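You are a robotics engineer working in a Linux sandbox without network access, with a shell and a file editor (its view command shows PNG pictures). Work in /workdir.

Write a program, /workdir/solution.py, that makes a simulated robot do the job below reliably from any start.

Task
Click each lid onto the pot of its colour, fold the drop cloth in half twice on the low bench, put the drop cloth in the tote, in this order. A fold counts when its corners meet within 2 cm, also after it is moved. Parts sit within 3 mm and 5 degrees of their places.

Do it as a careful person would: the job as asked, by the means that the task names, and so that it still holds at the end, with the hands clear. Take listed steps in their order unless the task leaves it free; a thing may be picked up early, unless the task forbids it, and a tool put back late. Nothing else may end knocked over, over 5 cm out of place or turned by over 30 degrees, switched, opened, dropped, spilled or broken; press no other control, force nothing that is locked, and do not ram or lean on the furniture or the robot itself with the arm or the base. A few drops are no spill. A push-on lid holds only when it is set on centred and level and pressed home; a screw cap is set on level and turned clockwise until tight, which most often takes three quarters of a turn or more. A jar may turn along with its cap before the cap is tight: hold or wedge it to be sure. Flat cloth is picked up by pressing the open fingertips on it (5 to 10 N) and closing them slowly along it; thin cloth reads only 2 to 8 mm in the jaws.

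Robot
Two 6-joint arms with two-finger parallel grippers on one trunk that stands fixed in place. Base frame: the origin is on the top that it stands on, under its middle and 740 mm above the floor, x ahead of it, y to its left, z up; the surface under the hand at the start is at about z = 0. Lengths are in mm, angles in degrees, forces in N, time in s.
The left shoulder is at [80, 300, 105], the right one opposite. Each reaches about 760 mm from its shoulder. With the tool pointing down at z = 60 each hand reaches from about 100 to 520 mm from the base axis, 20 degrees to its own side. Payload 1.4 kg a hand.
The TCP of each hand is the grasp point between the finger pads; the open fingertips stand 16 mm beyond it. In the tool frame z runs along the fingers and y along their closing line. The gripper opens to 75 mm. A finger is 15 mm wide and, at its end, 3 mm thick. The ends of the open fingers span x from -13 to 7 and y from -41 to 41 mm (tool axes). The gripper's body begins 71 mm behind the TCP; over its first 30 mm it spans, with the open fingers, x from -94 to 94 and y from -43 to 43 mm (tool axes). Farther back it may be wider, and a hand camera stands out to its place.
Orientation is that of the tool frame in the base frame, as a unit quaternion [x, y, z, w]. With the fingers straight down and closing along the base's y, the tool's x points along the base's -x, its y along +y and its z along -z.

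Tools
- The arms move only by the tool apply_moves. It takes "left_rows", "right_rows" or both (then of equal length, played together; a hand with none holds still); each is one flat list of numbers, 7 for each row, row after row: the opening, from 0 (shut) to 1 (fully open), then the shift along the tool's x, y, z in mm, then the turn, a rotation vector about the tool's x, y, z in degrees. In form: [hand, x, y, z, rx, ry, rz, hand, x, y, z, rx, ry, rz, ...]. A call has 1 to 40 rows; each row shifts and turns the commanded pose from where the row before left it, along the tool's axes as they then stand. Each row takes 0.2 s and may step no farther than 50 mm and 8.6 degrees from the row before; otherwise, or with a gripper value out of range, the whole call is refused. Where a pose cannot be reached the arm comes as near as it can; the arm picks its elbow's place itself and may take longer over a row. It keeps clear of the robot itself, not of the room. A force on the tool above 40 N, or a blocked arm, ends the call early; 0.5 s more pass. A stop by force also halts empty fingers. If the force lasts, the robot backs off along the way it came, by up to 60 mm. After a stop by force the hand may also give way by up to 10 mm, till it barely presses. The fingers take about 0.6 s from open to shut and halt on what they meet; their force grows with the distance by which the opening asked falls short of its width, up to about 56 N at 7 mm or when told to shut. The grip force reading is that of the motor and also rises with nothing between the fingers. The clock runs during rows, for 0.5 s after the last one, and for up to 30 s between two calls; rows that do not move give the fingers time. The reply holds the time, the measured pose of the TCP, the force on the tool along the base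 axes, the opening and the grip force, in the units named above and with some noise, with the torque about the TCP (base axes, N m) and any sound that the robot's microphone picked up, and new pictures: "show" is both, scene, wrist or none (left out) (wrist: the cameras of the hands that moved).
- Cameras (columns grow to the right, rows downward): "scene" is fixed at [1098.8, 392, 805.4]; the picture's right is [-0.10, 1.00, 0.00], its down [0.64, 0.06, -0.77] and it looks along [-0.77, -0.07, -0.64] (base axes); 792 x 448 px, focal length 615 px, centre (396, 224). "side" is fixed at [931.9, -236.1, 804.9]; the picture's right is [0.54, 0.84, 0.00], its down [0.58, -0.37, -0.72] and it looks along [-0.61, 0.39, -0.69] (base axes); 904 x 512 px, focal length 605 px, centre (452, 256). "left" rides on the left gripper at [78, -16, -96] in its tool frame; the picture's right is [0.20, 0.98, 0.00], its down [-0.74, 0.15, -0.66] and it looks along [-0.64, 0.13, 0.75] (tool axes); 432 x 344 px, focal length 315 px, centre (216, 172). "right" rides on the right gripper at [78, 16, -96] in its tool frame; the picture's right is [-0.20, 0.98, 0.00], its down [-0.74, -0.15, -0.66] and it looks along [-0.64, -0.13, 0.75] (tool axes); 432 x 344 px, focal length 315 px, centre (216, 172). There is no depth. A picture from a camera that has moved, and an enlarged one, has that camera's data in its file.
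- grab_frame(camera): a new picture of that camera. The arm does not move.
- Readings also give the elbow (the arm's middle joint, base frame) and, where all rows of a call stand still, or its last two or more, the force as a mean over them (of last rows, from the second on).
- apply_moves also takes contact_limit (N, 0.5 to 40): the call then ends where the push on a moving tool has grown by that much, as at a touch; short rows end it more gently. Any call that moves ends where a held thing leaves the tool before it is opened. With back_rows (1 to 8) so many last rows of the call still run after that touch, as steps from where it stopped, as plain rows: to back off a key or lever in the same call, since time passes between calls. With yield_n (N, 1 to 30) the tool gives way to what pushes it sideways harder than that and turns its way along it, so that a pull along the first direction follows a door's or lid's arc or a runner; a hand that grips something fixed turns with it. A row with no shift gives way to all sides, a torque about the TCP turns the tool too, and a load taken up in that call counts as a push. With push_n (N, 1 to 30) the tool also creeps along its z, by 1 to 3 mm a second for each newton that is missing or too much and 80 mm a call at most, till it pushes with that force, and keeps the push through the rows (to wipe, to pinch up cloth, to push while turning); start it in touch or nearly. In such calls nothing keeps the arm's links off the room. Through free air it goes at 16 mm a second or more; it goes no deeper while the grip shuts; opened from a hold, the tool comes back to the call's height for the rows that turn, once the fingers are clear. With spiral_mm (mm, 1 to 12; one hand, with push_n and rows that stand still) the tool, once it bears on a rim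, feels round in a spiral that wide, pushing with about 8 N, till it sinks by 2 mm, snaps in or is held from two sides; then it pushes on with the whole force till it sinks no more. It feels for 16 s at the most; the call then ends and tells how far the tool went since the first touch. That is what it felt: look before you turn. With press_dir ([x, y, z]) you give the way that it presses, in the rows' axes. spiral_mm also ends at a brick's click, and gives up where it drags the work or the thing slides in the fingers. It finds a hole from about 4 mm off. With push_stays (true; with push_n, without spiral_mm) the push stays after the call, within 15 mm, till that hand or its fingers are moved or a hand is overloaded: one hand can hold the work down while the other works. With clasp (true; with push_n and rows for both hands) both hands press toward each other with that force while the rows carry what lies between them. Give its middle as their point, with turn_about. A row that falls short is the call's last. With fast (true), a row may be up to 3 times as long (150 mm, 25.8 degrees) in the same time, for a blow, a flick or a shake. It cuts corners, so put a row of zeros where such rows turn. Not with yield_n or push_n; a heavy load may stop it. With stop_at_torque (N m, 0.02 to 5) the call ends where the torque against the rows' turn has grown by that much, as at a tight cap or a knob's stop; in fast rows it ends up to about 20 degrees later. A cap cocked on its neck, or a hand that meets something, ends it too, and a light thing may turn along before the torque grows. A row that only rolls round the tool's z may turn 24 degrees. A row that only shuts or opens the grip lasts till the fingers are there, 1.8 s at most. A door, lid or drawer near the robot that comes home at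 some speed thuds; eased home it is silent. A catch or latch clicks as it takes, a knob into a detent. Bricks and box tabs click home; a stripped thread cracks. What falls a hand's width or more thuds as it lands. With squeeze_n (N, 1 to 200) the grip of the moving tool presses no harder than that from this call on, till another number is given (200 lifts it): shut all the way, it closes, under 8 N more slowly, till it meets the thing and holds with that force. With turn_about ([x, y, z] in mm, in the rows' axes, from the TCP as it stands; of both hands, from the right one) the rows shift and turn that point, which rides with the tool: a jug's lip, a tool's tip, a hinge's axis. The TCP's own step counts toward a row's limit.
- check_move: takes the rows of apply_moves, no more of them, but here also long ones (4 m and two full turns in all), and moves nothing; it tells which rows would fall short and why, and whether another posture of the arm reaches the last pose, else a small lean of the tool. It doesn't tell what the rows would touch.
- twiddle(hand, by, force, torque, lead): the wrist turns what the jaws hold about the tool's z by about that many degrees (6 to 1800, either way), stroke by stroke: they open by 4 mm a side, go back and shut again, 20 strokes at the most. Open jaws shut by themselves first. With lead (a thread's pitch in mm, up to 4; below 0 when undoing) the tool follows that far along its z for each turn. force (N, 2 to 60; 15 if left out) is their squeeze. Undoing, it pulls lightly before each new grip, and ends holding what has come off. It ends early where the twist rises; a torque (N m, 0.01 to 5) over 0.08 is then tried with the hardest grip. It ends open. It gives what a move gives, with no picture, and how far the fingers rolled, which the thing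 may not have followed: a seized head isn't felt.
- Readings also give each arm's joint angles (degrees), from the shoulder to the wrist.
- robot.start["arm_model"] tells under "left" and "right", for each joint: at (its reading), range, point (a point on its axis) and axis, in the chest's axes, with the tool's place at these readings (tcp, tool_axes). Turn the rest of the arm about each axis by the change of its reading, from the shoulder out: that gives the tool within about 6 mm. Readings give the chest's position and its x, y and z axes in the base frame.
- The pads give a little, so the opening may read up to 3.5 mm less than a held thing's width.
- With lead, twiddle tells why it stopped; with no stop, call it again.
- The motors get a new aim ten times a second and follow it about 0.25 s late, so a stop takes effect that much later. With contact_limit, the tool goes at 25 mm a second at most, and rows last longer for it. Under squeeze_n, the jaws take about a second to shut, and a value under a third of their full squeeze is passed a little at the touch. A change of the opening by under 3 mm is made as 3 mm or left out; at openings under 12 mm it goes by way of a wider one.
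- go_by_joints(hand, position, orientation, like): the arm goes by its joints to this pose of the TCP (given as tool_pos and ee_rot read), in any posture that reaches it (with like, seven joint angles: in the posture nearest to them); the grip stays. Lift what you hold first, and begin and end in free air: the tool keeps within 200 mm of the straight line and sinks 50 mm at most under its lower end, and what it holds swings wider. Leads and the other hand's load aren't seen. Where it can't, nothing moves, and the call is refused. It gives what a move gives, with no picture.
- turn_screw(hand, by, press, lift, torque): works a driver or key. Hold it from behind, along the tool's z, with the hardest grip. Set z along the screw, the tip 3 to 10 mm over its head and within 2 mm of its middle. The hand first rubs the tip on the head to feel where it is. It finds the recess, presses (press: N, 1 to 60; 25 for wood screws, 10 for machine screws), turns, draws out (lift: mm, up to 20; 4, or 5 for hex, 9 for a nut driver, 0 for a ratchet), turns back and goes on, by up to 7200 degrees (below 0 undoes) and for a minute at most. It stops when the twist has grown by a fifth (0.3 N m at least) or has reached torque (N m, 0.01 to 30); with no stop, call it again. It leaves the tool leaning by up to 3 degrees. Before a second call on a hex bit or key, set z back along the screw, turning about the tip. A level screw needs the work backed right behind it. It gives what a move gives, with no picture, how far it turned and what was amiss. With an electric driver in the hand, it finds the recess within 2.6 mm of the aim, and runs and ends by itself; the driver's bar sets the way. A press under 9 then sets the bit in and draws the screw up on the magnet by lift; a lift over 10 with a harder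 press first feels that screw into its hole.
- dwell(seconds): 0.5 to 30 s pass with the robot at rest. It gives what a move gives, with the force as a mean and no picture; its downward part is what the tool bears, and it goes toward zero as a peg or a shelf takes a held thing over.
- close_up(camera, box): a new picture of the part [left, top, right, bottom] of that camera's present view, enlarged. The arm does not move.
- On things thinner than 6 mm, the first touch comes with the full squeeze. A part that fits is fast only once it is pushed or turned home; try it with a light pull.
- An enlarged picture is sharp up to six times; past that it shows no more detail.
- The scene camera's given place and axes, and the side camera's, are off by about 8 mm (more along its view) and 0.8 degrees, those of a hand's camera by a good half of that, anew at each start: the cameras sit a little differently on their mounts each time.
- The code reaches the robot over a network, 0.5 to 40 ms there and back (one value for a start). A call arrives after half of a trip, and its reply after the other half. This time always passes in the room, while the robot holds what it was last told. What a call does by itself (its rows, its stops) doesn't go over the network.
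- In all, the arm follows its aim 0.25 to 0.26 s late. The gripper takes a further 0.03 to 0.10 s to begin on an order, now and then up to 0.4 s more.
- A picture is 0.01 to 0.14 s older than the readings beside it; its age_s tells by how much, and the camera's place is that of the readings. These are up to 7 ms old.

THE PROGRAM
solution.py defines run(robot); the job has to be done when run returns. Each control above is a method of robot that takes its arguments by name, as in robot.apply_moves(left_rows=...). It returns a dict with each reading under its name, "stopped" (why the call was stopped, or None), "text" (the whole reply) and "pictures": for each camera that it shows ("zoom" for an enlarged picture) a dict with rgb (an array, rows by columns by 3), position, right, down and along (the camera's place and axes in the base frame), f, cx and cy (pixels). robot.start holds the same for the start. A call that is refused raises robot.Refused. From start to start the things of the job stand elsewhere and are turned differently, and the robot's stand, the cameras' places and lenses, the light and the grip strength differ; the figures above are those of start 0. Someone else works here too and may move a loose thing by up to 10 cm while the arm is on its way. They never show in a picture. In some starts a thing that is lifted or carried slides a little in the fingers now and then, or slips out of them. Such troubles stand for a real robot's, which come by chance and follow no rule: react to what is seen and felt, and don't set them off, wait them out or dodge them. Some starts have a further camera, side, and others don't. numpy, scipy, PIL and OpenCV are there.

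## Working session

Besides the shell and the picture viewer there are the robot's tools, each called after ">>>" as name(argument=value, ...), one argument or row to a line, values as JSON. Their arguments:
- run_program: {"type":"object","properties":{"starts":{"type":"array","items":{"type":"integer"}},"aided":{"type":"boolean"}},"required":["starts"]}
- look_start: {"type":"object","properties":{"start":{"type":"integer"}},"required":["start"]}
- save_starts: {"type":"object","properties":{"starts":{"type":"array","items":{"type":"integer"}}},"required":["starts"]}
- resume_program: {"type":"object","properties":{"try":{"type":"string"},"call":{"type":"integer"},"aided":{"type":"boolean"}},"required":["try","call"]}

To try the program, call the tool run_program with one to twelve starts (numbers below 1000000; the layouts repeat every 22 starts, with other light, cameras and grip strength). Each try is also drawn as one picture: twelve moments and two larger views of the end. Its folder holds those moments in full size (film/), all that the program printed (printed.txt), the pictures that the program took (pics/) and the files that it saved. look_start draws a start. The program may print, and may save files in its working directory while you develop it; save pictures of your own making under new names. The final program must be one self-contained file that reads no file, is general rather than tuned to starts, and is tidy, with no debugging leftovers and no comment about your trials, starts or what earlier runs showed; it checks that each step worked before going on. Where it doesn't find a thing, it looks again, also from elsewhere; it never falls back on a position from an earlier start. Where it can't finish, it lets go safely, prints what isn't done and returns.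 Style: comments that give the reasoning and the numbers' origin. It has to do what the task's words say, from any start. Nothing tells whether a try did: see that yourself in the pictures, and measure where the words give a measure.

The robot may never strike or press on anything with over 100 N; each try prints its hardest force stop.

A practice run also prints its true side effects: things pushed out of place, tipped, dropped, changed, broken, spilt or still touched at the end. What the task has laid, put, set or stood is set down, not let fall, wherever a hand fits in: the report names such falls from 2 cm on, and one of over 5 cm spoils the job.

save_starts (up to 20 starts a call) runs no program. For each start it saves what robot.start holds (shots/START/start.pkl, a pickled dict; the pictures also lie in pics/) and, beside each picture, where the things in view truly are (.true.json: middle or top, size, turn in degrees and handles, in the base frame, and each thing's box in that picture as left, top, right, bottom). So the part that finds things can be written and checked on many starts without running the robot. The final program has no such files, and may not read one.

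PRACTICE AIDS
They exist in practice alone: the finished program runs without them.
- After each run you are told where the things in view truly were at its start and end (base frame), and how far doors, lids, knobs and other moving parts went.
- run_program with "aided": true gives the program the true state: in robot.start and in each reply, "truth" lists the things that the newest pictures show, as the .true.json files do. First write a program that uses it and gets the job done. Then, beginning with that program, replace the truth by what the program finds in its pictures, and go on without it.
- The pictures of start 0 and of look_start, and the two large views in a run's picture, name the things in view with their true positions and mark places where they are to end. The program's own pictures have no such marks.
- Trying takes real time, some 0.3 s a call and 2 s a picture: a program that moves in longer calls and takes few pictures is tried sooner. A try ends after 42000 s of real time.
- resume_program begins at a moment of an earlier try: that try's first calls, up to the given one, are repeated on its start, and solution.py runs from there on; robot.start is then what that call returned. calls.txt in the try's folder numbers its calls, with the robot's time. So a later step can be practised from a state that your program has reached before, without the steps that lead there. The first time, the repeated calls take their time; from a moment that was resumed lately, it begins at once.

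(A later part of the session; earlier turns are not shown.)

```bash
cd /workdir; sed -n 1,200p src/h_spread.py | cut -c1-200; cat src/j_stow.py src/z_run.py | cut -c1-200
```

```text
# ----------------------------------------------------------------------------
# Spreading the crumpled cloth: getting the two corners of a short edge in hand
# ----------------------------------------------------------------------------

LENGTH, WIDTH = 500.0, 350.0  # the cloth's sides
LAYER = 2.7  # what a layer of it adds to a loose stack
LONG, SHORT = LENGTH - 20, WIDTH - 20  # what is left of them between two pinches
DIAGONAL = np.hypot(LONG, SHORT)
# A hanging corner tucks itself under unless it is dragged from its first touch: the hands go
# 1.6 times as far ahead as they sink. These are the ends of their way: ahead of where the corner
# comes to lie, and up from where it just touches the bench.
FLAP_WAY = ((-100, 32), (125, -108))
GENTLY = (3, 6)  # easing out over a whole swing of the cloth leaves it hanging still
ALOFT = 540.0  # held this high, a long edge hangs clear of the pots
# How a hand may face where only the hold matters.
ANY_SCOOP, ANY_NIP = {"spread": 45, "both_ways": True}, {"spread": 25, "both_ways": True}


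@dataclass
class Pinch:
    """A way to pinch a corner. The middle of the open fingertips comes down at inset along its
    bisector; let go, the corner comes to lie at held from them. Before the jaws shut, the outer
    fingertip alone may sweep inward. The fingertips' true tilt and place are a little off, so
    each try adds to tilt and inset."""

    inset: float
    opening: float
    held: float
    layers: int = 1
    yaw: float = 0.0
    tilt: float = 0.0
    shift: object = 0.0
    sweep: float = 0.0
    tries: tuple = ((0, 0), (2, 4), (-1, -2), (2, 8))

    def place(self, corner):
        return corner.place + self.inset * along(corner.inward) + self.shift

    def tilted(self, tool, corner):
        return from_rotvec(np.cross(along(corner.inward), UP) * self.tilt) @ tool

    def altered(self, tilt, deeper):
        return replace(self, tilt=self.tilt + tilt * DEG, inset=self.inset + deeper, held=self.held + deeper / 2)


# The fingertips stand on the bench to both sides of an end. That gets all that lies there, but
# can crush a corner for good.
SCOOP = Pinch(20, 57, 20)


def nip(layers, side, shift=0.0):
    """One fingertip stands on the cloth, 32 mm in and higher by its thickness; the other bears on
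    the bench beyond the corner. Such a corner drops flat again. On two layers the inner one has
    to stand still, or it would draw just the top one into the jaws."""
    return Pinch(11.5, 41, 16 + 3 * layers, layers, side * 90 * DEG, 2 * layers * DEG, shift, 28 * (layers - 1))


def skim(side, stack, tilt=-3 * DEG):
    """A nip of a stack's top alone. The outer fingertip floats, 2 mm lower at each try, so that
    the first thing it meets is the top layer's corner. The inner one pins the stack."""
    top = 13 * along(stack.inward) if stack.top is None else stack.top
    return Pinch(5.5, 41, 23, 1, side * 90 * DEG, tilt, top + 2 * UP, 30,
                 ((0, 0), (2.5, 1), (5, 3), (7, 5), (9, 2)))


def hitch(side):
    """A nip of the corner where both folds meet. Its four layers read as three."""
    return Pinch(14, 41, 28, 3, side * 90 * DEG, 6 * DEG, sweep=28, tries=((0, 0), (0, 4), (-2, -2), (2, 8)))


class Hold:
    """How a hand has pinched a corner, relative to the corner's bisector. A pinch cannot turn
    over, so only one of the corner's edges can run to the other hand without a twist. The hold
    is fit if that one is known to be the short edge."""

    def __init__(self, arm, corner, pinch, time):
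        self.neat, self.fit, self.time = corner.flat, False, time
        self.inset = np.array([pinch.held, (arm.tip - pinch.place(corner)) @ along(corner.inward + np.pi / 2), 0])
        self.yaw = wrap(yaw_of(arm.pose[1]) - corner.inward)
        self.setbacks = 0


class Frames:
    """Places on the bench with a way ahead; across runs from the far arm's side to the near
    arm's. Indexing picks some of them."""

    def __init__(self, origin, yaw, side):
        self.origin, self.yaw, self.side = origin, yaw, side

    def __getitem__(self, index):
        return Frames(self.origin[index], self.yaw[index], self.side)

    def __call__(self, ahead, across=0.0, up=0.0):
        ahead, across, up = (np.asarray(length)[..., None] for length in (ahead, across, up))
        return (self.origin + ahead * along(self.yaw)
                + across * self.side * along(self.yaw + np.pi / 2) + up * UP)

    def measure(self, place):
        """How far ahead and across a place lies."""
        return ((place - self.origin) @ turn(2, self.yaw))[:2] * [1, self.side]


def cheapest(frames, rough, finer, finest):
    """The frame with the least sum of three costs. Each thins out the field for the next,
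    dearer one; the last takes it a thousand at a time."""
    total = rough(frames)
    frames, total = frames[np.isfinite(total)], total[np.isfinite(total)]
    total = total + finer(frames)
    order, least, best = np.argsort(total), np.inf, None
    for first in range(0, len(order), 1000):
        part = order[first:first + 1000]
        if total[part[0]] + 4 >= least:
            break
        costs = total[part] + finest(frames[part])
        if costs.min() < least:
            least, best = costs.min(), frames[part[costs.argmin()]]
    if not best:
        raise Trouble("the arms find no room for the cloth")
    note('frame', best.origin, best.yaw / DEG, 'cost', least)
    return best


def outermost(places, way):
    """The tip of a patch of cloth in this direction, taken as a corner."""
    tip = places[(places @ way).argmax()]
    near = places[norm(places - tip) < 35]
    return Corner(tip, heading(unit(near.mean(0) - tip) - 0.4 * way))


class Spreader(Hands):
    # The cloth is worked on between board and tote. The arm next to that place is called the
    # near one; the far one only just gets there.
    @cached_property
    def middle(self):
        return at_height((self.board + self.tote.place) / 2, 0)

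    @cached_property
    def near(self):
        return min(self.arms, key=lambda arm: norm(arm.base - self.middle))

    @property
    def far(self):
        return self.other(self.near)

    @property
    def stower(self):
        return min(self.arms, key=lambda arm: norm(arm.base - self.tote.place))

    def look_for_tote(self):
        """Looks where the tote was seen, or else over the whole bench."""
        for anew in (not self.tote, True):
            around = densest(self.fixed_shots(), ("blue",), 90) if anew else self.tote.place
            self.among([Layer(100)], lambda: self.park(square_round(around, 150, 100, 30)))
            if self.find_tote(around):
                return
        raise Trouble("the tote is not in sight")

    def frames(self, yaws, step=20.0):
        x, y, yaw = grid(np.arange(130, 620, step), self.middle[1] + np.arange(-400, 401, step),
                         yaws * DEG)
        return Frames(np.c_[x, y, 0 * x], yaw, self.near.side)

    def chart(self, shot, centre, half=150, step=1.25, z=1.0):
        keep(self, shot)
        return Chart(shot, at_height(centre, 0), half, self.room, step, z + self.floor[2], self.stowed)

    def drapes(self, height):
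        return [Layer(height)] + [Drape(arm.tip) for arm in self.arms if arm.hold]

    # -- taking hold and letting go -------------------------------------------

    def with_room(self, pinch, corner):
        """The pinch, set farther in if a fingertip has no room beside the corner."""
        deeper, tool = np.arange(0, 34, 3), tool_axes(corner.inward + pinch.yaw)
        places = pinch.place(corner) + np.outer(deeper, along(corner.inward))
        return pinch.altered(0, deeper[(self.room_for_fingers(places, tool, pinch.opening) > 14).argmax()])

    def approach(self, arm, corner, pinch, **options):
        """Brings the open fingers over a corner. Gives their attitude and the close view."""
        place = self.with_room(pinch, corner).place(corner)
        tool = self.plan_touch(arm, place, corner.inward + pinch.yaw, opening=pinch.opening, **options)
        self.set_jaws({arm: pinch.opening}, 2)
        hover = place + 42 * tool[:, 2] / tool[2, 2]  # back along the fingers, the corner stays in view
        self.among(self.drapes(35), lambda: self.travel(arm, arm.for_tip(hover, tool)))
        return tool, self.chart(self.hand_shot(arm), corner.place, 80, 0.75,
                                corner.height if pinch.layers == 1 else 4)

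    def close_on(self, arm, corner, pinch, tool):
        note('pinch', arm.name, corner, 'yaw', yaw_of(tool) / DEG, 'lean', np.arccos(-tool[2, 2]) / DEG)
        pinch = self.with_room(pinch, corner)
        place, tool = pinch.place(corner) + self.floor, pinch.tilted(tool, corner)
        # Empty jaws read 0, a single layer about 1.5 mm.
        if (self.room_for_fingers(place, tool, arm.opening) > 8 and self.press_on(arm, place, tool)
                and self.shut_on_cloth(arm, pinch.sweep * along(corner.inward)) >= 0.6 * pinch.layers):
            arm.hold = Hold(arm, corner, pinch, self.reply["clock"])
            see(self, 'shut', arm, corner)
        else:
            self.let_go([arm])


# ----------------------------------------------------------------------------
# Stowing: only one arm reaches into the tote. Hung from one hand the layers would fan out,
# so the hand drags the cloth over the rim, where friction keeps them together. It leads the
# cloth by the corner where both folds meet: the rim would part the layers of an open edge.
# ----------------------------------------------------------------------------

# A packet is the frame of the folded cloth's middle. Its leading corner lies at -QUARTER.
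QUARTER = np.array([WIDTH / 4, HALF_LONG / 2])
TRAIL = heading(QUARTER)  # dragged, the cloth trails this far off the packet's way ahead
HITCH = 175.0  # and it turns like a trailer of this length
SWING = 72 * DEG  # pulled more sideways than this, it would fold over
# The fingertips' way from the tote's middle: toward its far wall, along it, and up. It enters at
# one end and swings the cloth round toward the other, till its long side lies along the tote's.
# A lower hand would draw the tote along.
WAY_IN = np.array([(-150, -95, 105), (-60, -95, 115), (25, -85, 110)])
WAY_ROUND = np.array([(75, -48, 90), (96, 40, 70), (88, 116, 30)])


def trail(tip, tail, stops):
    """Where the cloth's tail is at each of the hand's next stops."""
    tails = []
    for stop in stops:
        for tip in np.linspace(tip, stop, 10):
            tail = tip + HITCH * unit(at_height(tail - tip, 0))
        tails.append(tail)
    return np.array(tails)


class Stower(Folder):
    def packet_of(self, lower):
        frame, width = self.frame_of(lower)
        return Frames(frame(-QUARTER[0], width / 2), frame.yaw, frame.side)

    @staticmethod
    def packet_corner(packet, side):
        """The leading corner (-1) or the open ones (1)."""
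        return Corner(packet(*side * QUARTER), packet.yaw + packet.side * np.pi / 4 + np.pi * (side > 0))

    def tote_frame(self, side):
        """The tote's middle, with the way ahead to its far long wall."""
        ahead = self.tote.axes[:, 1] * np.sign(self.tote.axes[:, 1] @ (self.tote.place - self.middle))
        return Frames(at_height(self.tote.place, 0), heading(ahead), side)

    # -- lining the cloth up with the tote --------------------------------------

    def find_packet(self, expected):
        """The folded cloth as the fixed cameras show it, about there."""
        self.among(self.drapes(50), lambda: self.park(square_round(expected.origin, 120, 60, 0)))
        charts = [self.chart(shot, expected.origin, 270, 2.5, 2 * LAYER)
                  for shot in self.fixed_shots(box_corners(expected.origin, [250, 250, 5]))]
        ahead, across, turned = grid(*[np.arange(-100, 101, 5)] * 2, np.arange(-81, 82, 3) * DEG)
        packets = Frames(expected(ahead, across), expected.yaw + turned, expected.side)
        pairs = [(QUARTER * (out + at * out[::-1]) - 9 * out, QUARTER * (out + at * out[::-1]) + 9 * out)
                 for out in RING[::12, :2] for at in np.linspace(-0.8, 0.8, 7)]
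        fits = outline_fits(charts, packets, pairs)
        best = fits > fits.max() - 1
        note('packet', fits.max(), best.sum(), packets.origin[best].mean(0), packets.yaw[best].mean() / DEG, 'expected', expected.origin, expected.yaw / DEG)
        if fits.max() < 9:
            return expected
        return Frames(packets.origin[best].mean(0), packets.yaw[best].mean(), expected.side)

    def shove(self, packet):
        """Slides and turns the cloth so that its leading corner points to the tote and is easy to take.
        Gives about where it lies then, or None if it is better left alone."""
        x, y, share = grid(*[np.arange(-200, 201, 25)] * 2, np.array([0, 0.5, 0.75, 1]))
        shifts = np.c_[x, y, 0 * x]
        middles, entry = packet.origin + shifts, self.tote_frame(packet.side)(*WAY_IN[1])
        off = wrap(heading(entry - middles) - heading(packet(*-QUARTER) - packet.origin))
        corners = self.packet_corner(Frames(middles, packet.yaw + share * off, packet.side), -1)
        moved, reach = shifts.any(1) | (share > 0), norm((middles - self.near.base)[:, :2])
        cost = (self.strain_at_bench(self.stower, hitch(1).place(corners), corners.inward + np.pi / 2,
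                                     15, True, 41, alone=True)[0] / 2
                + shortfall(self.room(middles, 30), norm(QUARTER) + 25, 0) / 4
                + np.abs((1 - share) * off) / (12 * DEG) + norm(shifts) / 40
                + moved * (3 + shortfall(reach, 270, 0) / 10 + shortfall(-reach, -430, -2000) / 10))
        note('room', cost[~moved], cost.min(), shifts[cost.argmin()], share[cost.argmin()], off[cost.argmin()] / DEG)
        self.set_jaws({self.near: 55})
        for k in np.argsort(cost)[:60]:
            if not moved[k]:
                break
            if self.slide(self.near, packet.origin + LAYER * UP, shifts[k], 12, cloth=self.drapes(35),
                          twist=share[k] * off[k]):
                see(self, 'shoved')
                # Unless both fingertips bear alike, the cloth lags behind their turn.
                return Frames(middles[k], packet.yaw + 0.7 * share[k] * off[k], packet.side)
        return None

    def line_up(self, packet):
        packet = self.find_packet(packet)
        for _ in range(3):
            shoved = self.shove(packet)
            if not shoved:
                break
            packet = self.find_packet(shoved)
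        return packet

    def way_to_tote(self, tip, tail, tote):
        """The hand's stops, round the cloth till that trails behind it, and on over the rim."""
        stops = [at_height(tip, 15)]
        for goal in WAY_IN:
            while tote.measure(stops[-1])[0] < goal[0] - 25 and len(stops) < 30:
                pull = heading(stops[-1] - tail)
                swing = np.clip(wrap(heading(tote(*goal) - stops[-1]) - pull), -SWING, SWING)
                tip = stops[-1] + 50 * along(pull + swing)
                tail = tip + HITCH * unit(at_height(tail - tip, 0))
                stops.append(at_height(tip, np.clip(150 - self.from_tote(tip), 28, goal[2])))
        return np.array(stops)

    def leading_side(self, corner, tote):
        """The side from which to nip this corner, so that the way winds the wrist up less."""
        tail = corner.place + HITCH * along(corner.inward)
        stops = self.way_to_tote(corner.place, tail, tote)
        rolls = heading(trail(corner.place, tail, stops) - stops) - heading(stops - self.stower.base)
        return min((-1, 1), key=lambda side: np.abs(wrap(rolls + side * np.pi / 2)).max())

    # -- over the rim -----------------------------------------------------------

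    def drag(self, arm, stops, tail):
        """Leads the cloth through these stops. The hand turns along with the cloth, whose tail
        is at first in this place. Gives where it is then."""
        postures = [arm.q]
        for stop, tail in zip(stops, trail(arm.tip, tail, stops)):
            postures.append(self.upright(arm, stop, heading(tail - stop) + arm.hold.yaw, postures[-1]))
        note('clear', self.clearance(arm, through(postures, 12), touch=30).min())
        if not self.follow({arm: through(postures, 12)}, 90, rest=1):
            raise Trouble(f"the cloth was not carried through: {self.stop}")
        see(self, 'stow')
        return tail

    def cloth_on_rim(self):
        """How long a part of the tote's rim shows its colour to no fixed camera."""
        tote, middle = self.tote, Tote.HALF - Tote.WALL / 2
        turning = np.array([(1, 1), (-1, 1), (-1, -1), (1, -1), (1, 1)]) * middle
        rim = tote.place + np.c_[through(turning, 25), np.full(100, Tote.HEIGHT)] @ tote.axes.T
        seen, blue = np.zeros((2, 100), bool)
        for shot in self.fixed_shots(box_corners(tote.place + 30 * UP, [220, 200, 30])):
            keep(self, shot, 'rim')
            near = rim[:, None] + np.vstack([4 * RING[::12], 9 * RING[::12], -8 * UP])
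            seen |= shot.sees(rim)
            blue |= shot.sees(rim) & (shot.sample(shot.scores["blue"], near).max(1) > 0.4)
        note('rim', seen.sum(), np.flatnonzero(seen & ~blue))
        return (seen & ~blue).mean() * 4 * middle.sum()

    def stow(self, lower):
        """Puts the folded cloth in the tote, and sees that its corners still meet. Gives what is amiss."""
        self.look_for_tote()
        arm, packet = self.stower, self.line_up(self.find_packet(self.packet_of(lower)))
        corner, tote = self.packet_corner(packet, -1), self.tote_frame(packet.side)
        corner = self.take_stack(arm, corner, hitch(self.leading_side(corner, tote)), spread=20)
        see(self, 'scooped')
        tail = arm.tip + HITCH * along(corner.inward)
        stops = self.way_to_tote(arm.tip, tail, tote)
        note('way', np.array(stops).round().tolist())
        tail = self.drag(arm, stops, tail)
        self.find_tote(self.tote.place)
        tail = self.drag(arm, self.tote_frame(packet.side)(*WAY_ROUND.T), tail)
        # Raising the hand draws the cloth's tail in.
        for up in (130, 170):
            if self.cloth_on_rim() <= 25:
                break
            self.drag(arm, [at_height(arm.tip, up), arm.tip], tail)
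        yaw = heading(tail - arm.tip) - packet.side * TRAIL
        packet = Frames(at_height(arm.tip + 125 * unit(tail - arm.tip), 0), yaw, packet.side)
        self.lift_off([arm])
        self.stowed = True
        self.carry({arm: [at_height(arm.tip - 30 * unit(at_height(arm.tip - arm.base, 0)), 130)]})
        save(self, 'in', packet=packet)
        self.look_for_tote()
        see(self, 'stowed')
        stack = self.measure_stack(arm, self.packet_corner(packet, 1), 4)
        note('tote gap', stack.gap, 'spread', stack.spread)
        meet = self.match_stack(arm, stack, stack.spread)[1]
        self.look_for_tote()
        see(self, 'end')
        if self.cloth_on_rim() > 25:
            self.begin_anew("the cloth hangs over the tote's rim")
            return ["the cloth hangs over the tote's rim"]
        return [] if meet else ["the cloth's corners are not seen to meet"]


# ----------------------------------------------------------------------------
# The job
# ----------------------------------------------------------------------------

def put_cloth_away(worker):
    """Gives what could not be done. After a setback the cloth is taken up as it lies."""
    for attempt in itertools.count(1):
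        try:
            if not any(arm.hold for arm in worker.arms):
                worker.look_for_tote()
            return worker.stow(worker.fold_again(worker.fold_once()))
        except SETBACKS as trouble:
            note('TROUBLE', trouble, '' if isinstance(trouble, Trouble) else traceback.format_exc())
            see(worker, 'trouble')
            last = worker.reply["clock"] > PATIENCE or attempt > 60
            with suppress(*SETBACKS):
                worker.regroup(last)
            if last:
                return [f"the cloth is not folded and stowed: {trouble}"]


def do_job(worker):
    """Gives what could not be done."""
    for _ in range(3):
        with suppress(*SETBACKS):
            worker.survey()
            break
    else:
        return ["the whole job, since the cameras do not find the pots"]
    undone = worker.fit_lids()
    save(worker, 'lids')
    return undone + put_cloth_away(worker)


def run(robot):
    undone = do_job(Stower(robot))
    print("Not done: " + "; ".join(undone) if undone else "Done.")
```

```bash
cd /workdir/dev; cat ly3.py | head -60; python3 ly3.py 116 2>&1 | cut -c1-170 | head -50
```

```text
import re,glob,sys,numpy as np
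R=[]
for f in sorted(glob.glob('/workdir/runs/'+sys.argv[1]+'*/notes.txt')):
    L=open(f).read().split('\n');name=f.split('/')[-2][9:];P={};M={};again=0
    fam='left' if int(name)%22 not in(1,2,5,6,8,10,14,20) else 'right';s=1 if fam=='left' else -1
    for l in L:
        if '## nipped' in l: again=0
        h=re.search(r'# (placed|measured)(.*) (\w+) tip \[(.*?)\] o ([\d.]+) (\{.*\})',l)
        if h: (P if h[1]=='placed' else M)[h[3]]=(np.array(h[4].split(),float),{k:np.array(v) for k,v in eval(h[6]).items()})
        g=re.search(r'gap (left|right) ([\d.inf]+)',l)
        if g: M[g[1]]+=(float(g[2]),)
        if '## patted' in l:
            o='%s:%s %s'%(name,l.split(':')[0],'again' if again else 'first')
            for a in sorted(M,key=lambda a:a!=fam):
                tip,d=P[a];m=M[a][1]
                if len(d)<2 or len(m)<2: o+='  ---';continue
                lo,hi=sorted(d,key=lambda k:d[k][2]);S=np.array([1,s,1])
                o+='  | %s low%s held%s bite %d land %s seen %.0f'%('near' if a==fam else 'far',(d[lo]*S)[:2].tolist(),((d[hi]-d[lo])*S)[:2].tolist(),d[hi][2]-tip[2],((m[hi]-m[lo])*S).tolist(),M[a][2])
                R.append([again>0,a==fam,*((m[hi]-m[lo])*S)])
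            print(o.replace(', ',','));again+=1
R=np.array(R)
for g in(0,1):
  for n in(1,0):
    X=R[(R[:,0]==g)&(R[:,1]==n)][:,2:];print('again',g,'near',n,len(X),np.median(X,0),X.std(0).round(1))
44:471 first  | near low[9,0] held[17,1] bite 12 land [1,-5,6] seen 8  | far low[1,-18] held[21,12] bite 8 land [4,13,3] seen 17
44:542 again  | near low[9,5] held[22,10] bite 13 land [1,4,11] seen 7  | far low[14,-24] held[16,20] bite 3 land [-2,23,4] seen 58
44:639 again  | near low[8,14] held[18,1] bite 13 land [1,4,11] seen 7  | far low[-9,3] held[28,-17] bite -10 land [31,-15,2] seen 49
46:409 first  | near low[18,5] held[3,2] bite 11 land [-5,-7,3] seen 7  | far low[-7,-10] held[21,5] bite 24 land [3,8,15] seen 6
46:959 first  | near low[6,3] held[17,0] bite 6 land [1,-1,6] seen 2  | far low[16,-6] held[-22,3] bite 5 land [1,-2,-1] seen 12
47:394 first  | near low[3,-16] held[19,18] bite 12 land [-2,-9,13] seen 23  | far low[0,-10] held[19,4] bite 15 land [5,8,15] seen 8
47:463 again  | near low[8,-4] held[18,8] bite 15 land [0,-7,6] seen 7  | far low[1,-10] held[20,-3] bite 17 land [-1,1,12] seen 3
47:1127 first  | near low[2,0] held[19,-9] bite 6 land [-2,-16,0] seen 10  | far low[0,1] held[19,-1] bite 7 land [-2,-2,1] seen 14
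49:398 first  | near low[-2,-5] held[22,-3] bite 13 land [1,-5,11] seen 7  | far low[-5,-4] held[22,-2] bite 25 land [0,0,12] seen 6
50:333 first  | near low[6,1] held[15,2] bite 9 land [-3,0,3] seen 3  | far low[7,-3] held[6,-5] bite 20 land [-5,10,5] seen 14
50:425 again  | near low[4,-1] held[21,-2] bite -2 land [15,2,2] seen 6  | far low[-4,-6] held[19,-1] bite 17 land [-7,6,4] seen 8
50:984 first  | near low[1,0] held[22,-1] bite 21 land [8,-14,18] seen 13  | far low[-4,-3] held[20,-3] bite 14 land [-4,-1,7] seen 7
51:410 first  | near low[10,-6] held[19,11] bite 17 land [-6,-10,7] seen 19  | far low[-1,-9] held[23,-1] bite 12 land [3,2,8] seen 7
51:472 again  | near low[11,0] held[20,-2] bite 8 land [4,-9,7] seen 15  | far low[-1,-9] held[24,12] bite 9 land [8,11,8] seen 11
51:537 again  | near low[7,-4] held[24,12] bite 14 land [2,-7,10] seen 20  | far low[-1,-2] held[27,3] bite 10 land [11,6,7] seen 16
51:981 first  | near low[6,-13] held[22,14] bite 2 land [8,7,2] seen 17  | far low[-4,-20] held[25,20] bite 18 land [-2,17,14] seen 25
51:1078 again  | near low[12,3] held[18,-8] bite 0 land [6,-10,0] seen 11  | far low[19,-11] held[-14,11] bite 4 land [-3,8,-7] seen 12
52:318 first  | near low[2,2] held[20,-4] bite 9 land [-1,-3,4] seen 4  | far low[5,-11] held[18,15] bite 15 land [-1,9,8] seen 10
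52:682 first  | near low[2,3] held[19,-5] bite 8 land [2,-7,11] seen 5  | far low[1,3] held[24,-9] bite 10 land [6,-7,1] seen 9
55:458 first  | near low[5,-1] held[20,-1] bite 3 land [11,-7,2] seen 16  | far low[-2,-4] held[23,5] bite 9 land [8,-5,16] seen 8
55:567 again  | near low[7,0] held[21,-10] bite 1 land [6,-13,0] seen 14  | far low[6,-7] held[19,-5] bite 18 land [-3,4,15] seen 14
55:632 again  | near low[9,0] held[19,3] bite 1 land [2,5,1] seen 5  | far low[5,-10] held[20,6] bite 9 land [5,8,9] seen 10
55:1195 first  | near low[1,-6] held[26,4] bite 13 land [7,0,10] seen 8  | far low[2,-7] held[21,6] bite 5 land [3,5,5] seen 6
57:334 first  | near low[1,-3] held[23,2] bite 4 land [0,-3,0] seen 13  | far low[3,-8] held[21,11] bite 9 land [4,10,3] seen 13
59:331 first  | near low[4,-4] held[17,2] bite 3 land [12,-5,2] seen 13  | far low[1,-5] held[21,-4] bite 9 land [1,-6,5] seen 9
59:1197 first  | near low[2,3] held[19,-3] bite 12 land [2,-10,8] seen 9  | far low[-5,1] held[26,2] bite 12 land [1,1,3] seen 12
62:321 first  | near low[6,-6] held[23,0] bite 1 land [3,-2,2] seen 12  | far low[-5,-8] held[28,4] bite -5 land [2,1,12] seen 40
62:767 first  | near low[20,5] held[8,-1] bite 19 land [-24,-9,3] seen 18  | far low[3,-12] held[17,8] bite -3 land [11,5,2] seen 15
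Traceback (most recent call last):
  File "/workdir/dev/ly3.py", line 11, in <module>
    if g: M[g[1]]+=(float(g[2]),)
          ~^^^^^^
KeyError: 'left'
```

```bash
cd /workdir; sed -n 200,260p src/h_spread.py | cut -c1-200; grep -n "def " src/f_hands.py | cut -c1-160
```

```text
            self.let_go([arm])
        return arm.hold is not None

    def take_end(self, arm, end):
        """Pinches an end of the cloth, whatever its shape; after a miss, farther in."""
        if end.flat and self.try_corner(arm, end):
            return
        for deeper in (0, 25):
            tool, chart = self.approach(arm, end, SCOOP, **ANY_SCOOP)
            seen = self.find_end(chart, end.place, end.inward, 30)
            if seen and (seen.flat or not end.flat):
                end = seen
            if deeper:
                end = Corner(end.place + deeper * along(end.inward), end.inward)
            if self.close_on(arm, end, SCOOP, tool):
                return
        raise Trouble("the fingers missed the cloth")

    def try_corner(self, arm, corner):
        """Nips a corner if it looks right from close by too. Gives it, or None."""
        pinch = nip(1, self.near.side * (1 if arm is self.near else -1))
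        for _ in range(2):
            try:
                tool, chart = self.approach(arm, corner, pinch, **ANY_NIP)
            except Trouble as trouble:
                note('no approach', corner, trouble)
                return None
            corners = chart.corners(corner.place, 30, corner.inward, 32 * DEG)
            note('close', corners)
            close = next((c for c in corners if c.flat or c.square and corner.flat), None)
            close = close or corner.flat and chart.stack(corner, 25)
            if not close:
                return None
            corner = close
            if self.close_on(arm, corner, pinch, tool):
                arm.hold.neat = True
                return corner
        return None

    def take_corner(self, arm, places, wanted=None):
        """Looks at these places in turn, and pinches the first flat corner that is wanted, or
        else another."""
        def candidates():
            others = []
            for place in places:
                self.set_jaws({arm: JAW})
                shot = self.look_at(arm, place, heading(place - arm.base), self.drapes(70), 300)
                corners = self.chart(shot, place, 180).corners(place, 160, 0, np.pi) if shot else []
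                note('corners', arm.name, place, corners)
                for corner in corners:
                    if corner.likely and (not wanted or wanted(corner)):
                        yield corner
                    elif corner.likely:
                        others.append(corner)
            yield from sorted(others, key=lambda corner: not corner.flat)

        tried = []
        for corner in candidates():
            if all(norm(corner.place - old.place) > 25 or corner.flat > old.flat for old in tried):
                tried.append(corner)
                taken = self.try_corner(arm, corner)
10:def posture(arm, tip, wish, seed, rounds=4):
29:def through(stops, count):
34:def blend(start, end, shares):
39:def yaw_of(tool):
47:    def __init__(self, height):
50:    def distance(self, points):
57:    def __init__(self, tip):
60:    def distance(self, points):
68:    def floor(self):
74:    def from_front(self, points):
78:    def from_tote(self, points):
81:    def room(self, points, overhang=0.0):
95:    def room_for_fingers(self, places, tools, opening):
100:    def bulge(arm, tools, way, opening):
106:    def strain_aloft(self, arm, tips):
117:    def strain_at_bench(self, arm, places, yaws, spread=30, both_ways=False, opening=50,
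141:    def plan_touch(self, arm, place, yaw, **options):
149:    def tip_path(self, arm, tips, wish):
168:    def paths_for(self, ways, wishes):
172:    def carry(self, ways, wishes=None, speed=150.0, rest=0, ease=(2, 3)):
186:    def look_at(self, arm, target, yaw, cloth, distance=270):
199:        def go():
209:    def press_on(self, arm, place, tool):
223:    def sweep_finger(self, arm, sweep):
232:    def shut_on_cloth(self, arm, sweep):
```

```bash
cd /workdir; cat exp/util.py | cut -c1-220 | head -120; cat dev/kept.py | head -40; cat dev/ks2.py | cut -c1-220 | head -40
```

```text
CLOSE=[True]
def V(*a): return np.array(a,float)
def truth_corners(m): return np.array([t for t in m.robot.truth if t['name']=='drop cloth'][0]['own_corners'])
def see(m,text,arm=None,corner=None,shoot=True):
    if arm:
        if not (m.robot.truth and CLOSE[0]): return
        if shoot: keep(m,m.hand_shot(arm),text)
        c=truth_corners(m);R=turn(2,corner.inward);ks=np.flatnonzero(norm(c-corner.place)<70)
        return note('  #',text,arm.name,'tip',(arm.tip-corner.place)@R,'o',arm.opening,{int(k):((c[k]-corner.place)@R).round().astype(int).tolist() for k in ks})
    if not m.robot.truth: return note('##',text,'t=%.0f'%m.reply['clock'])
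    t=[]
    for s in m.fixed_shots():
        keep(m,s,text);t=[t for t in m.robot.truth if t['name']=='drop cloth'] or t
    if not t: note('##',text,'not in view');return
    c=np.array(t[0]['own_corners'])
    note('##',text,'t=%.0f'%m.reply['clock'],c.astype(int).tolist(),'sides',norm(c-np.roll(c,-1,0)).astype(int),[(a.name[0],int(norm(c-a.tip).argmin()),int(norm(c-a.tip).min()),a.opening,'F' if a.hold.fit else 'N' if a.h
import sys,glob,pickle,numpy as np,cv2
sys.path.insert(0,'/workdir/dev')
import lib
from cam import sheet
np.set_printoptions(precision=1,suppress=True,linewidth=170)
def shots(pat):
    out=[]
    for f in sorted(glob.glob('/workdir/runs/'+pat+'*/kept.pkl')):
        h=open(f,'rb')
        while True:
            try: d=pickle.load(h)
            except EOFError: break
            s=lib.Shot.__new__(lib.Shot);s.__dict__.update(d);s.size=np.array(s.rgb.shape[1::-1])
            s.hidden=np.unpackbits(d['hidden'])[:s.size.prod()].reshape(s.rgb.shape[:2]);s.name=f.split('/')[-2].replace('_start','/')+':%d'%s.call
            out.append(s)
    return out
def label(im,t): cv2.putText(im,t,(3,12),0,.42,(255,0,255),1);return im
"""ks2.py regex cols RUN...: like ks.py for several runs, streaming"""
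from kept import *
import re
cols=int(sys.argv[2]);W=1700//cols
ims=[]
for r in sys.argv[3:]:
  for s in shots(r):
    t='%s %s %s'%(s.name,s.tag,'H' if s.hand else 'F')
    if not re.search(sys.argv[1],t): continue
    im=s.rgb
    if not s.hand and s.corners is not None:
        P=np.vstack([s.corners,[s.middle],2*np.array(s.middle)-s.corners]);u=s.pixel(P);c=(u.min(0)+u.max(0))/2;h=max(np.ptp(u[:,0])/2,np.ptp(u[:,1])/2/.8)+90/s.mm_per_pixel(P.mean(0));k=W/2/h
        im=cv2.warpAffine(im,np.array([[k,0,W/2-k*c[0]],[0,k,W*.4-k*c[1]]]),(W,int(W*.8)),flags=cv2.INTER_CUBIC)
    else: im=cv2.resize(im,(W,int(W*im.shape[0]/im.shape[1])),interpolation=cv2.INTER_AREA)[:int(W*.8)].copy()
    ims.append(label(im,t[:-2]))
print(len(ims));sheet(ims,cols,'/workdir/view/a.png')
```

```bash
cd /workdir; sed -n 168,246p src/f_hands.py | cut -c1-200; grep -n "def let_go" -A22 src/h_spread.py | cut -c1-200; grep -n "def settle" -A22 src/b_motion.py src/a_core.py | cut -c1-200
```

```text
    def paths_for(self, ways, wishes):
        return {arm: self.tip_path(arm, through([arm.tip, *stops], max(4, 48 // len(stops))),
                                   (wishes or {}).get(arm, arm.wish)) for arm, stops in ways.items()}

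    def carry(self, ways, wishes=None, speed=150.0, rest=0, ease=(2, 3)):
        """Moves these arms' fingertips together through their stops."""
        for _ in range(2):
            paths = self.paths_for(ways, wishes)
            note('carry', {a.name: ways[a][-1] for a in ways}, 'gap', [int(self.gap_between(a, paths[a], paths.get(self.other(a))).min()) for a in paths][0], 'clear', [int(self.clearance(a, paths[a], 
            for arm, wish in (wishes or {}).items():
                arm.wish = wish
            if self.follow(paths, speed, rest, ease):
                return
            # Where cloth gives in the jaws, the robot takes it for lost.
            if "left the tool" not in self.stop or any(arm.opening < 0.4 for arm in ways):
                break
        raise Trouble(f"the cloth was not carried through: {self.stop}")

    def look_at(self, arm, target, yaw, cloth, distance=270):
        """A picture of a place from about that far, as steep as can be, facing about this way;
        None if the camera cannot get there."""
        off, lean, far = grid(np.arange(-90, 91, 15), np.arange(-25, 46, 10),
                              np.arange(220, 461, 40))
        tools, mount = tool_axes(yaw + off * DEG, lean * DEG), self.mounts[arm]
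        sight = tools @ (mount.ray(mount.size * [0.5, 0.28]) @ mount.tool)
        q = arm.inverse(target - far[:, None] * sight - tools @ mount.mount[0], tools)
        cost = np.abs(off) / 12 + np.abs(far - distance) / 30 + 12 * (1 + sight[:, 2])
        cost += shortfall(arm.room_in_joints(q) / DEG, 12, 4)
        # Pots and tote, 62 mm high, should not stand in the line of sight.
        cost += shortfall(self.room(target + 62 * sight / sight[:, 2:]), 45, -np.inf) / 6

        def go():
            free = np.flatnonzero(self.is_free(arm, q, 20))
            for k in free[np.argsort(cost[free])][:8]:
                path = self.route(arm, q[k])
                if path is not None and self.follow({arm: path}, 260):
                    return self.hand_shot(arm)
            return None

        return self.among(cloth, go)

    def press_on(self, arm, place, tool):
        """From just above: presses the fingertips on the cloth. False if one stands on a thing."""
        self.straight(arm, place + 7 * UP - tool @ TIP, tool, speed=50, rest=1)
        self.settle(arm, place + 6 * UP, 3, 3)
        self.dip(arm, arm.tip[2] - place[2])
        self.bear(arm, -PRESS * UP)
        arm.wish = tool
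        note('pressed', arm.tip - place, self.reply[arm.name + '_force'], 'level', np.arcsin(arm.pose[1][2, 1]) / DEG)
        # The joints' friction adds up to 7 N to what the press reads.
        if self.reply[arm.name + "_force"][2] > PRESS + 11:
            self.bear(arm, 0 * UP, 2)
            return False
        return True

    def sweep_finger(self, arm, sweep):
        """Narrows the jaws while the hand moves along, so that one fingertip stays where it is
        and the other goes about this way. The jaws follow only steps of over 3 mm."""
        place, tool = arm.pose
        line = at_height(tool[:, 1], 0) * np.sign(tool[:, 1] @ sweep)
        steps = norm(sweep) * np.r_[np.linspace(0, 1, int(norm(sweep) / 3.4) + 1)[1:], 1, 1]
        aims = self.aims_for(arm, arm.inverse(place + np.outer(steps, line) / 2, tool))
        self.send({arm: aims}, {arm: (arm.opening - steps) / JAW})

    def shut_on_cloth(self, arm, sweep):
        """Gives the width at which the jaws have halted."""
        if sweep.any():
            self.sweep_finger(arm, sweep)
        # Under squeeze_n the jaws shut slowly, and then keep squeezing as the cloth gives.
        # Rows that stand quite still would each wait for the fingers.
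        stir = np.outer(np.arange(8) % 2, np.eye(6)[5]) * 0.3 * DEG
        if not self.send({arm: arm.aim + stir}, {arm: np.zeros(8)}, squeeze_n=50):
            self.bear(arm, -PRESS * UP)
        for _ in range(2):
            if arm.squeeze < 42 and arm.opening > 0.3:
                self.send({arm: arm.aim + stir[:4]}, squeeze_n=50)
        self.bear(arm, 0 * UP, 2)
        note('shut', arm.tip, arm.opening, arm.squeeze)
        return arm.opening
265:    def let_go(self, arms, height=110):
266-        self.set_jaws({arm: 45 for arm in arms})
267-        for arm in arms:
268-            arm.hold, arm.dropped = None, arm.tip
269-        self.carry({arm: [arm.tip + 15 * UP, at_height(arm.tip, max(arm.tip[2] + 20, height))]
270-                    for arm in arms}, speed=120)
271-
272-    def put_down(self, arm):
273-        """Lowers what this hand holds onto free bench, and lets go."""
274-        other = self.other(arm)
275-        if not other.hold:
276-            self.among(self.drapes(100), lambda: self.park(at_height(arm.tip, 0)[None], [other]))
277-        places = self.frames(np.zeros(1)).origin
278-        cost = (norm(places - at_height(arm.tip, 0)) / 40
279-                + shortfall(self.room(places), 60 + arm.tip[2] / 4, 20) / 8)
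280-        for up in (50, min(arm.tip[2], 450)):
281-            cost += self.strain_aloft(arm, places + up * UP)
282-        if other.hold:
283-            cost += shortfall(norm((places - other.tip)[:, :2]), 280, 0) / 10
284-        for _ in range(3):
285-            place = places[cost.argmin()]
286-            cost += 20 * (norm(places - place) < 80)
287-            if arm.opening < 0.4 or arm.tip[2] < 70 and self.room(arm.tip) > 0:
src/b_motion.py:221:    def settle(self, arm, tip, tolerance=1.5, tries=4):
src/b_motion.py-222-        for _ in range(tries):
src/b_motion.py-223-            error = tip - arm.tip
src/b_motion.py-224-            pushing = norm(self.reply[arm.name + "_force"]) > 12
src/b_motion.py-225-            if norm(error) < tolerance or pushing or not self.nudge(arm, error):
src/b_motion.py-226-                break
src/b_motion.py-227-
src/b_motion.py-228-    def bear(self, arm, force, rows=3):
src/b_motion.py-229-        """Winds the joints' springs so that the fingertips push with just this force. A
src/b_motion.py-230-        plain shift of the soft arm into the work would also drag it sideways."""
src/b_motion.py-231-        rest, arm.push = arm.aim - arm.wound, force
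src/b_motion.py-232-        arm.wound = arm.winding(arm.q)
src/b_motion.py-233-        return self.send({arm: np.linspace(arm.aim, rest + arm.wound, rows + 1)[1:]})
src/b_motion.py-234-
src/b_motion.py-235-    # -- free travel ----------------------------------------------------------
src/b_motion.py-236-
src/b_motion.py-237-    def among(self, cloth, move):
src/b_motion.py-238-        """Makes a free move that also keeps off the cloth."""
src/b_motion.py-239-        self.cloth = cloth
src/b_motion.py-240-        try:
src/b_motion.py-241-            return move()
src/b_motion.py-242-        finally:
src/b_motion.py-243-            self.cloth = []
```

```bash
cd /workdir; grep -rn "def keep" -A12 exp/*.py build.py | cut -c1-260 | head -30; cat stat.sh full.sh mk.sh; cat dev/lib.py | head -20; cd dev; cat ly2.py | cut -c1-220
```

```text
build.py:3:open('/workdir/dev/lib.py','w').write(src+'\ndef note(*a): print(*a)\ndef keep(*a): pass\ndef see(*a): pass\ndef save(*a,**k): pass\n')
build.py-4-if len(sys.argv)>1:
build.py-5-    open('/workdir/solution.py','w').write(src+'\n\n'+open('/workdir/dev/devtools.py').read()+'\n\n'+open(sys.argv[1]).read())
build.py-6-else:
build.py-7-    src+=open(glob.glob('/workdir/src/z_*.py')[0]).read()
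build.py-8-    open('/workdir/solution.py','w').write(re.sub(r'(?m)^ *(note|keep|see|save)\(.*\n','',src))
# dev build that never gives an attempt up, goes on folding anew, and stops hard at a clock limit
cd /workdir; (cat exp/lab_two.py; sed 's/^def run(robot)/def run0(robot)/' src/z_run.py; cat <<F
LIMIT=${1:-1900};PATIENCE=9999;LIDS=${2:-1}
class Over(BaseException): pass
_take2=Mover.take
def take2(s,r):
    _take2(s,r)
    if r['clock']>LIMIT: raise Over
Mover.take=take2
Folder.begin_anew=lambda s,why:note('WOULD',why)
def main(robot):
    m=Stower(robot)
    try:
        m.survey()
        if LIDS: print(m.fit_lids())
        save(m,'lids')
        while m.reply['clock']<LIMIT-450: note('RESULT',put_cloth_away(m))
    except Over: print('limit')
F
) | sh mk.sh
cd /workdir; (sed 's/^def run(robot)/def main(robot)/' src/z_run.py; echo "PATIENCE = ${1:-1200}") | sh mk.sh
cd /workdir; cat exp/util.py - > exp/_x.py; python3 build.py exp/_x.py
import itertools
from contextlib import suppress
from dataclasses import dataclass, replace
from functools import cached_property, lru_cache

import cv2
import numpy as np
from scipy.ndimage import binary_fill_holes, map_coordinates, maximum_filter1d
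from scipy.spatial.transform import Rotation

# ----------------------------------------------------------------------------
# Geometry (mm and radians; base frame, the bench top is z = 0)
# ----------------------------------------------------------------------------

DEG = np.pi / 180
UP = np.array([0.0, 0.0, 1.0])
DOWN = np.diag([-1.0, 1.0, -1.0])  # tool axes: fingers down, closing along y


class Trouble(Exception):
import re,glob,sys,numpy as np
for f in sorted(glob.glob('/workdir/runs/'+sys.argv[1]+'*/notes.txt')):
    L=open(f).read().split('\n');name=f.split('/')[-2][9:]
    order=None;out=[]
    for i,l in enumerate(L):
        m=re.search(r'## (\w+) t=(\d+) (\[\[.*?\]\])',l)
        if m:
            c=np.array(eval(m[3]));tag=m[1]
            if tag=='patted': pat=c;ip=i;order=None
            if tag=='dragged':
                up=np.argsort(c[:,2]);low=sorted(up[:2],key=lambda k:pat[k,2]);hi=sorted(up[2:],key=lambda k:-pat[k,2]);order=low+hi
                print('==',name,m[2],'order',np.array(order))
                for l2 in L[ip:i]:
                    h=re.search(r'# (shut) (\w+) tip \[(.*?)\] o ([\d.]+) (\{.+\})',l2)
                    if h: d=eval(h[5]);s=1 if h[2]=='left' else -1;print('  ',l2.split(':')[0],'nip',(np.array(h[3].split(),float)*[1,s,1]).round().astype(int),h[4],*['L%d(%d,%d,%d)'%(j+1,d[k][0],s*d[k][1],d[k][2]) for j
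            if tag in('end','trouble'): order=None
            if tag=='stowed': print('   -- tote')
        h=re.search(r'# (placed|let|measured|shut|under)(.*) (\w+) tip \[(.*?)\] o ([\d.]+) (\{.+\})',l)
        if h and order and re.search(sys.argv[2],h[1]):
            d=eval(h[6]);tip=(np.array(h[4].split(),float)*[1,s,1]).round().astype(int)
            t=re.search(r'\[(.*)\]',h[2]);t=(np.array(t[1].split(),float)*[1,s,1]).round().astype(int)[:2] if t else None
            print('  ',l.split(':')[0],h[1][:5],*((tip,h[5]) if h[1] in('placed','shut') else (t,)),*['L%d(%d,%d,%d)'%(j+1,d[k][0],s*d[k][1],d[k][2]) for j,k in enumerate(order) if k in d])
```

```bash
cd /workdir; grep -n "def keep" -A10 dev/devtools.py | cut -c1-300; cat exp/lab_two.py | cut -c1-200 | head -40; cd dev; python3 ly2.py 116 "placed|let|measured" | cut -c1-150 | awk '/^==/{n=0} {n++; if(n<=7)print}' | head -120
```

```text
54:def keep(m, shot, tag=''):
55-    if os.path.basename(os.getcwd()) == 'dev' or not m.robot.truth: return
56-    t = [t for t in m.robot.truth if t['name'] == 'drop cloth']
57-    d = dict(rgb=shot.rgb, place=shot.place, axes=shot.axes, f=shot.f, centre=shot.centre, hidden=np.packbits(shot.hidden > 0), hand=isinstance(shot, HandShot), tag=tag, call=CALLS[0],
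58-             corners=np.array(t[0]['own_corners']) if t else None, middle=t[0]['centre'] if t else None)
59-    pickle.dump(d, open('kept.pkl', 'ab'))
PERM=[0,1,2,3]
def once19(robot):
    m=load(robot,'085_start19',Stower,'short');m.take(robot.start)
    for a in m.arms:
        a.wound=np.zeros(6);a.push=np.zeros(3);a.hold=None;a.grip=min(1,a.opening/JAW);m.reset_aim(a);a.wish=a.pose[1]
    return m,{m.near:Corner(V(378,391,1),-72*DEG),m.far:Corner(V(221.3,70.7,1),17*DEG)}
_see=see
def see(m,text,arm=None,corner=None,shoot=True):
    _see(m,text,arm,corner,shoot)
    t=[t for t in m.robot.truth if t['name']=='drop cloth']
    if t and not arm:
        c=truth_corners(m)[PERM];d=c[:,None]-c;o=np.array(t[0]['corners']);e=o[np.abs(norm(o-c[0])-250).argmin()]-c[0];R=turn(2,heading(e)+np.pi/2)
        note('  ## L2 L3 L4',((c[[3,2,1]]-c[0])@R).round().astype(int).tolist(),'MAX %.0f'%norm(d).max(),'top',t[0]['top_z'],'tip',((m.near.tip-c[0])@R).round(),'outline',((o-c[0])@R).round().astype(i
== 46 1748 order [0 3 2 1]
   971 nip [27 -2  0] 2.00 L3(29,0,15) L4(29,-5,9)
   1026 place [23 -1  8] 2.00 L1(4,15,0) L2(5,7,3) L3(26,-2,23) L4(28,4,15)
   1030 let None L1(4,15,4) L2(5,7,5) L3(-4,28,22) L4(15,11,7)
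   1042 measu [36 39] L1(27,-7,1) L2(30,-15,2) L3(10,9,0) L4(30,-13,6)
   1063 place [37  6  8] 2.20 L1(9,1,0) L2(10,-7,3) L3(45,-2,10) L4(10,-19,6)
   1077 measu [40 46] L1(27,22,2) L2(29,13,7) L4(26,-8,0)
== 47 905 order [3 0 1 2]
   477 nip [24  0 -1] 2.90 L3(27,11,19) L4(6,-2,0)
   499 nip [28  3 -2] 1.80 L3(29,6,23) L4(29,3,0)
   521 nip [24  3 -2] 2.20 L3(26,0,23) L4(27,4,5)
   569 place [27 -1 10] 2.20 L1(-2,8,0) L2(-1,1,4) L3(28,9,35) L4(28,5,16)
   573 let None L1(-2,8,0) L2(-2,2,4) L3(-6,7,5) L4(12,1,12)
   585 measu [18 -4] L1(9,4,0) L2(9,-2,4) L3(5,2,5) L4(21,-2,8)
== 49 820 order [1 2 3 0]
   412 nip [27 -1  2] 2.00 L3(26,-6,25) L4(6,7,1)
   435 nip [27 -2  2] 1.60 L3(26,2,17) L4(27,2,0)
   458 nip [24  0  2] 2.20 L3(23,5,18) L4(24,0,7)
   510 place [25  2 10] 2.20 L1(-3,0,0) L2(-3,-4,4) L3(25,-3,29) L4(26,3,16)
   514 let None L1(-3,0,0) L2(-3,-4,1) L3(-6,-2,1) L4(11,3,17)
   526 measu [18  2] L1(11,1,0) L2(10,-4,1) L3(7,-1,1) L4(21,2,9)
== 51 1894 order [1 2 0 3]
   1090 nip [24  4  2] 2.20 L3(28,-1,16) L4(28,0,9)
   1138 place [26  0 10] 2.00 L1(12,-9,0) L2(11,-1,0) L3(31,8,26) L4(31,8,18)
   1142 let None L1(13,-9,0) L2(11,-1,0) L3(0,10,12) L4(17,3,11)
   1154 measu [21 -9] L1(26,-17,0) L2(26,-9,0) L3(16,2,3) L4(31,-9,7)
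   1174 place [32  0  8] 1.70 L1(17,-11,0) L2(18,-3,0) L3(12,8,2) L4(38,4,9)
   1188 measu [14  2] L1(23,-15,0) L2(22,-7,0) L3(12,2,1) L4(30,0,5)
== 52 1239 order [0 3 2 1]
   696 nip [25  2  1] 2.90 L3(23,-1,14) L4(23,-3,10)
   746 place [26  0 12] 2.90 L1(7,-3,0) L2(11,-10,5) L3(26,1,26) L4(26,5,22)
   750 let None L1(6,-3,0) L2(10,-11,3) L3(0,2,16) L4(16,2,14)
   762 measu [20 -7] L1(17,-9,0) L2(19,-18,3) L3(8,-1,5) L4(24,-9,7)
   782 place [35 -5  8] 1.60 L1(17,-14,0) L2(20,-22,5) L3(8,-7,11) L4(37,-3,21)
   796 measu [15 -2] L1(17,-8,0) L2(19,-17,3) L3(8,0,5) L4(19,-2,10)
== 55 1112 order [2 1 0 3]
   644 nip [25  1  1] 2.50 L3(27,1,20) L4(27,0,1)
   696 place [26  0  9] 2.50 L1(-1,-9,0) L2(1,-7,2) L3(29,3,30) L4(31,2,10)
   700 let None L1(0,-9,0) L2(0,-7,1) L3(-13,2,3) L4(22,2,15)
   712 measu [19  2] L1(19,-8,0) L2(19,-6,1) L3(7,1,0) L4(26,4,15)
   731 place [38 -4  9] 1.80 L1(17,-7,0) L2(16,-5,1) L3(6,3,0) L4(42,0,22)
   745 measu [16 -2] L1(21,-7,0) L2(21,-5,1) L3(9,2,0) L4(22,-3,16)
== 55 2043 order [0 3 2 1]
   1208 nip [28  1  2] 2.20 L3(29,-2,23) L4(29,-1,14)
   1257 place [29  1 10] 2.20 L1(4,-1,0) L2(11,-4,11) L3(34,4,33) L4(34,4,23)
   1261 let None L1(4,-1,0) L2(8,-3,10) L3(-11,15,13) L4(19,10,8)
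   1273 measu [34  0] L1(27,-12,0) L2(28,-14,7) L3(6,1,5) L4(39,1,7)
   1295 place [40 -2  9] 1.80 L1(24,-10,0) L2(26,-12,7) L3(2,4,6) L4(46,-2,22)
   1309 measu [22 -2] L1(28,-12,0) L2(28,-13,5) L3(6,1,2) L4(27,-1,9)
== 57 639 order [0 3 2 1]
   347 nip [28  1  0] 3.20 L3(31,7,26) L4(31,-5,1)
   401 place [29  3  9] 3.20 L1(7,7,0) L2(8,0,0) L3(30,5,38) L4(33,15,11)
   405 let None L1(7,6,0) L2(6,0,0) L3(-7,2,14) L4(29,16,18)
   417 measu [16  8] L1(17,6,0) L2(16,1,0) L3(1,3,9) L4(23,15,16)
   440 place [38  4  9] 2.00 L1(14,4,0) L2(12,-2,1) L3(-2,2,10) L4(41,13,27)
   454 measu [ 5 -2] L1(13,3,0) L2(11,-3,0) L3(-5,-1,6) L4(10,3,18)
== 59 633 order [2 1 0 3]
   345 nip [31  4  2] 2.20 L3(29,1,15) L4(31,1,3)
   399 place [26 -5  8] 2.00 L1(5,4,0) L2(10,-9,1) L3(28,-5,24) L4(28,-2,11)
   403 let None L1(5,2,0) L2(9,-10,0) L3(-11,11,4) L4(14,0,7)
   415 measu [ 27 -15] L1(23,-13,0) L2(26,-25,0) L3(6,-1,2) L4(31,-15,7)
   435 place [41 -6 11] 2.50 L1(23,-15,0) L2(25,-27,0) L3(6,-1,6) L4(43,-5,20)
   449 measu [16 -4] L1(24,-11,0) L2(26,-23,0) L3(8,1,2) L4(20,-4,10)
== 59 2093 order [0 3 2 1]
   1208 nip [31  0  2] 2.30 L3(30,-5,22) L4(30,0,12)
   1260 place [30 -5 11] 2.20 L1(8,4,0) L2(10,-8,4) L3(31,-1,33) L4(31,-2,22)
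   1264 let None L1(8,4,0) L2(9,-5,3) L3(-8,-4,5) L4(31,-16,35)
   1276 measu [18  2] L1(23,10,0) L2(22,0,0) L3(6,3,1) L4(20,3,9)
   1296 place [53 -6  9] 1.80 L1(24,6,0) L2(27,-4,1) L3(9,-6,1) L4(55,-6,29)
   1310 measu [17 -8] L1(24,11,0) L2(23,1,1) L3(6,5,1) L4(21,-8,9)
== 63 1088 order [3 0 1 2]
   633 nip [26  0  0] 2.40 L3(25,-4,18) L4(26,2,2)
   682 place [ 30 -17   9] 1.80 L1(9,-2,0) L2(5,-6,5) L3(32,-6,25)
   686 let None L1(9,0,0) L2(4,-3,6) L3(-1,-14,4)
   698 measu [2 0] L1(14,19,0) L2(9,16,6) L3(3,5,4)
   718 place [ 37 -16   8] 1.80 L1(12,1,0) L2(7,-2,9) L3(35,-10,9)
   732 measu [2 0] L1(13,19,0) L2(7,15,6) L3(6,4,0)
```

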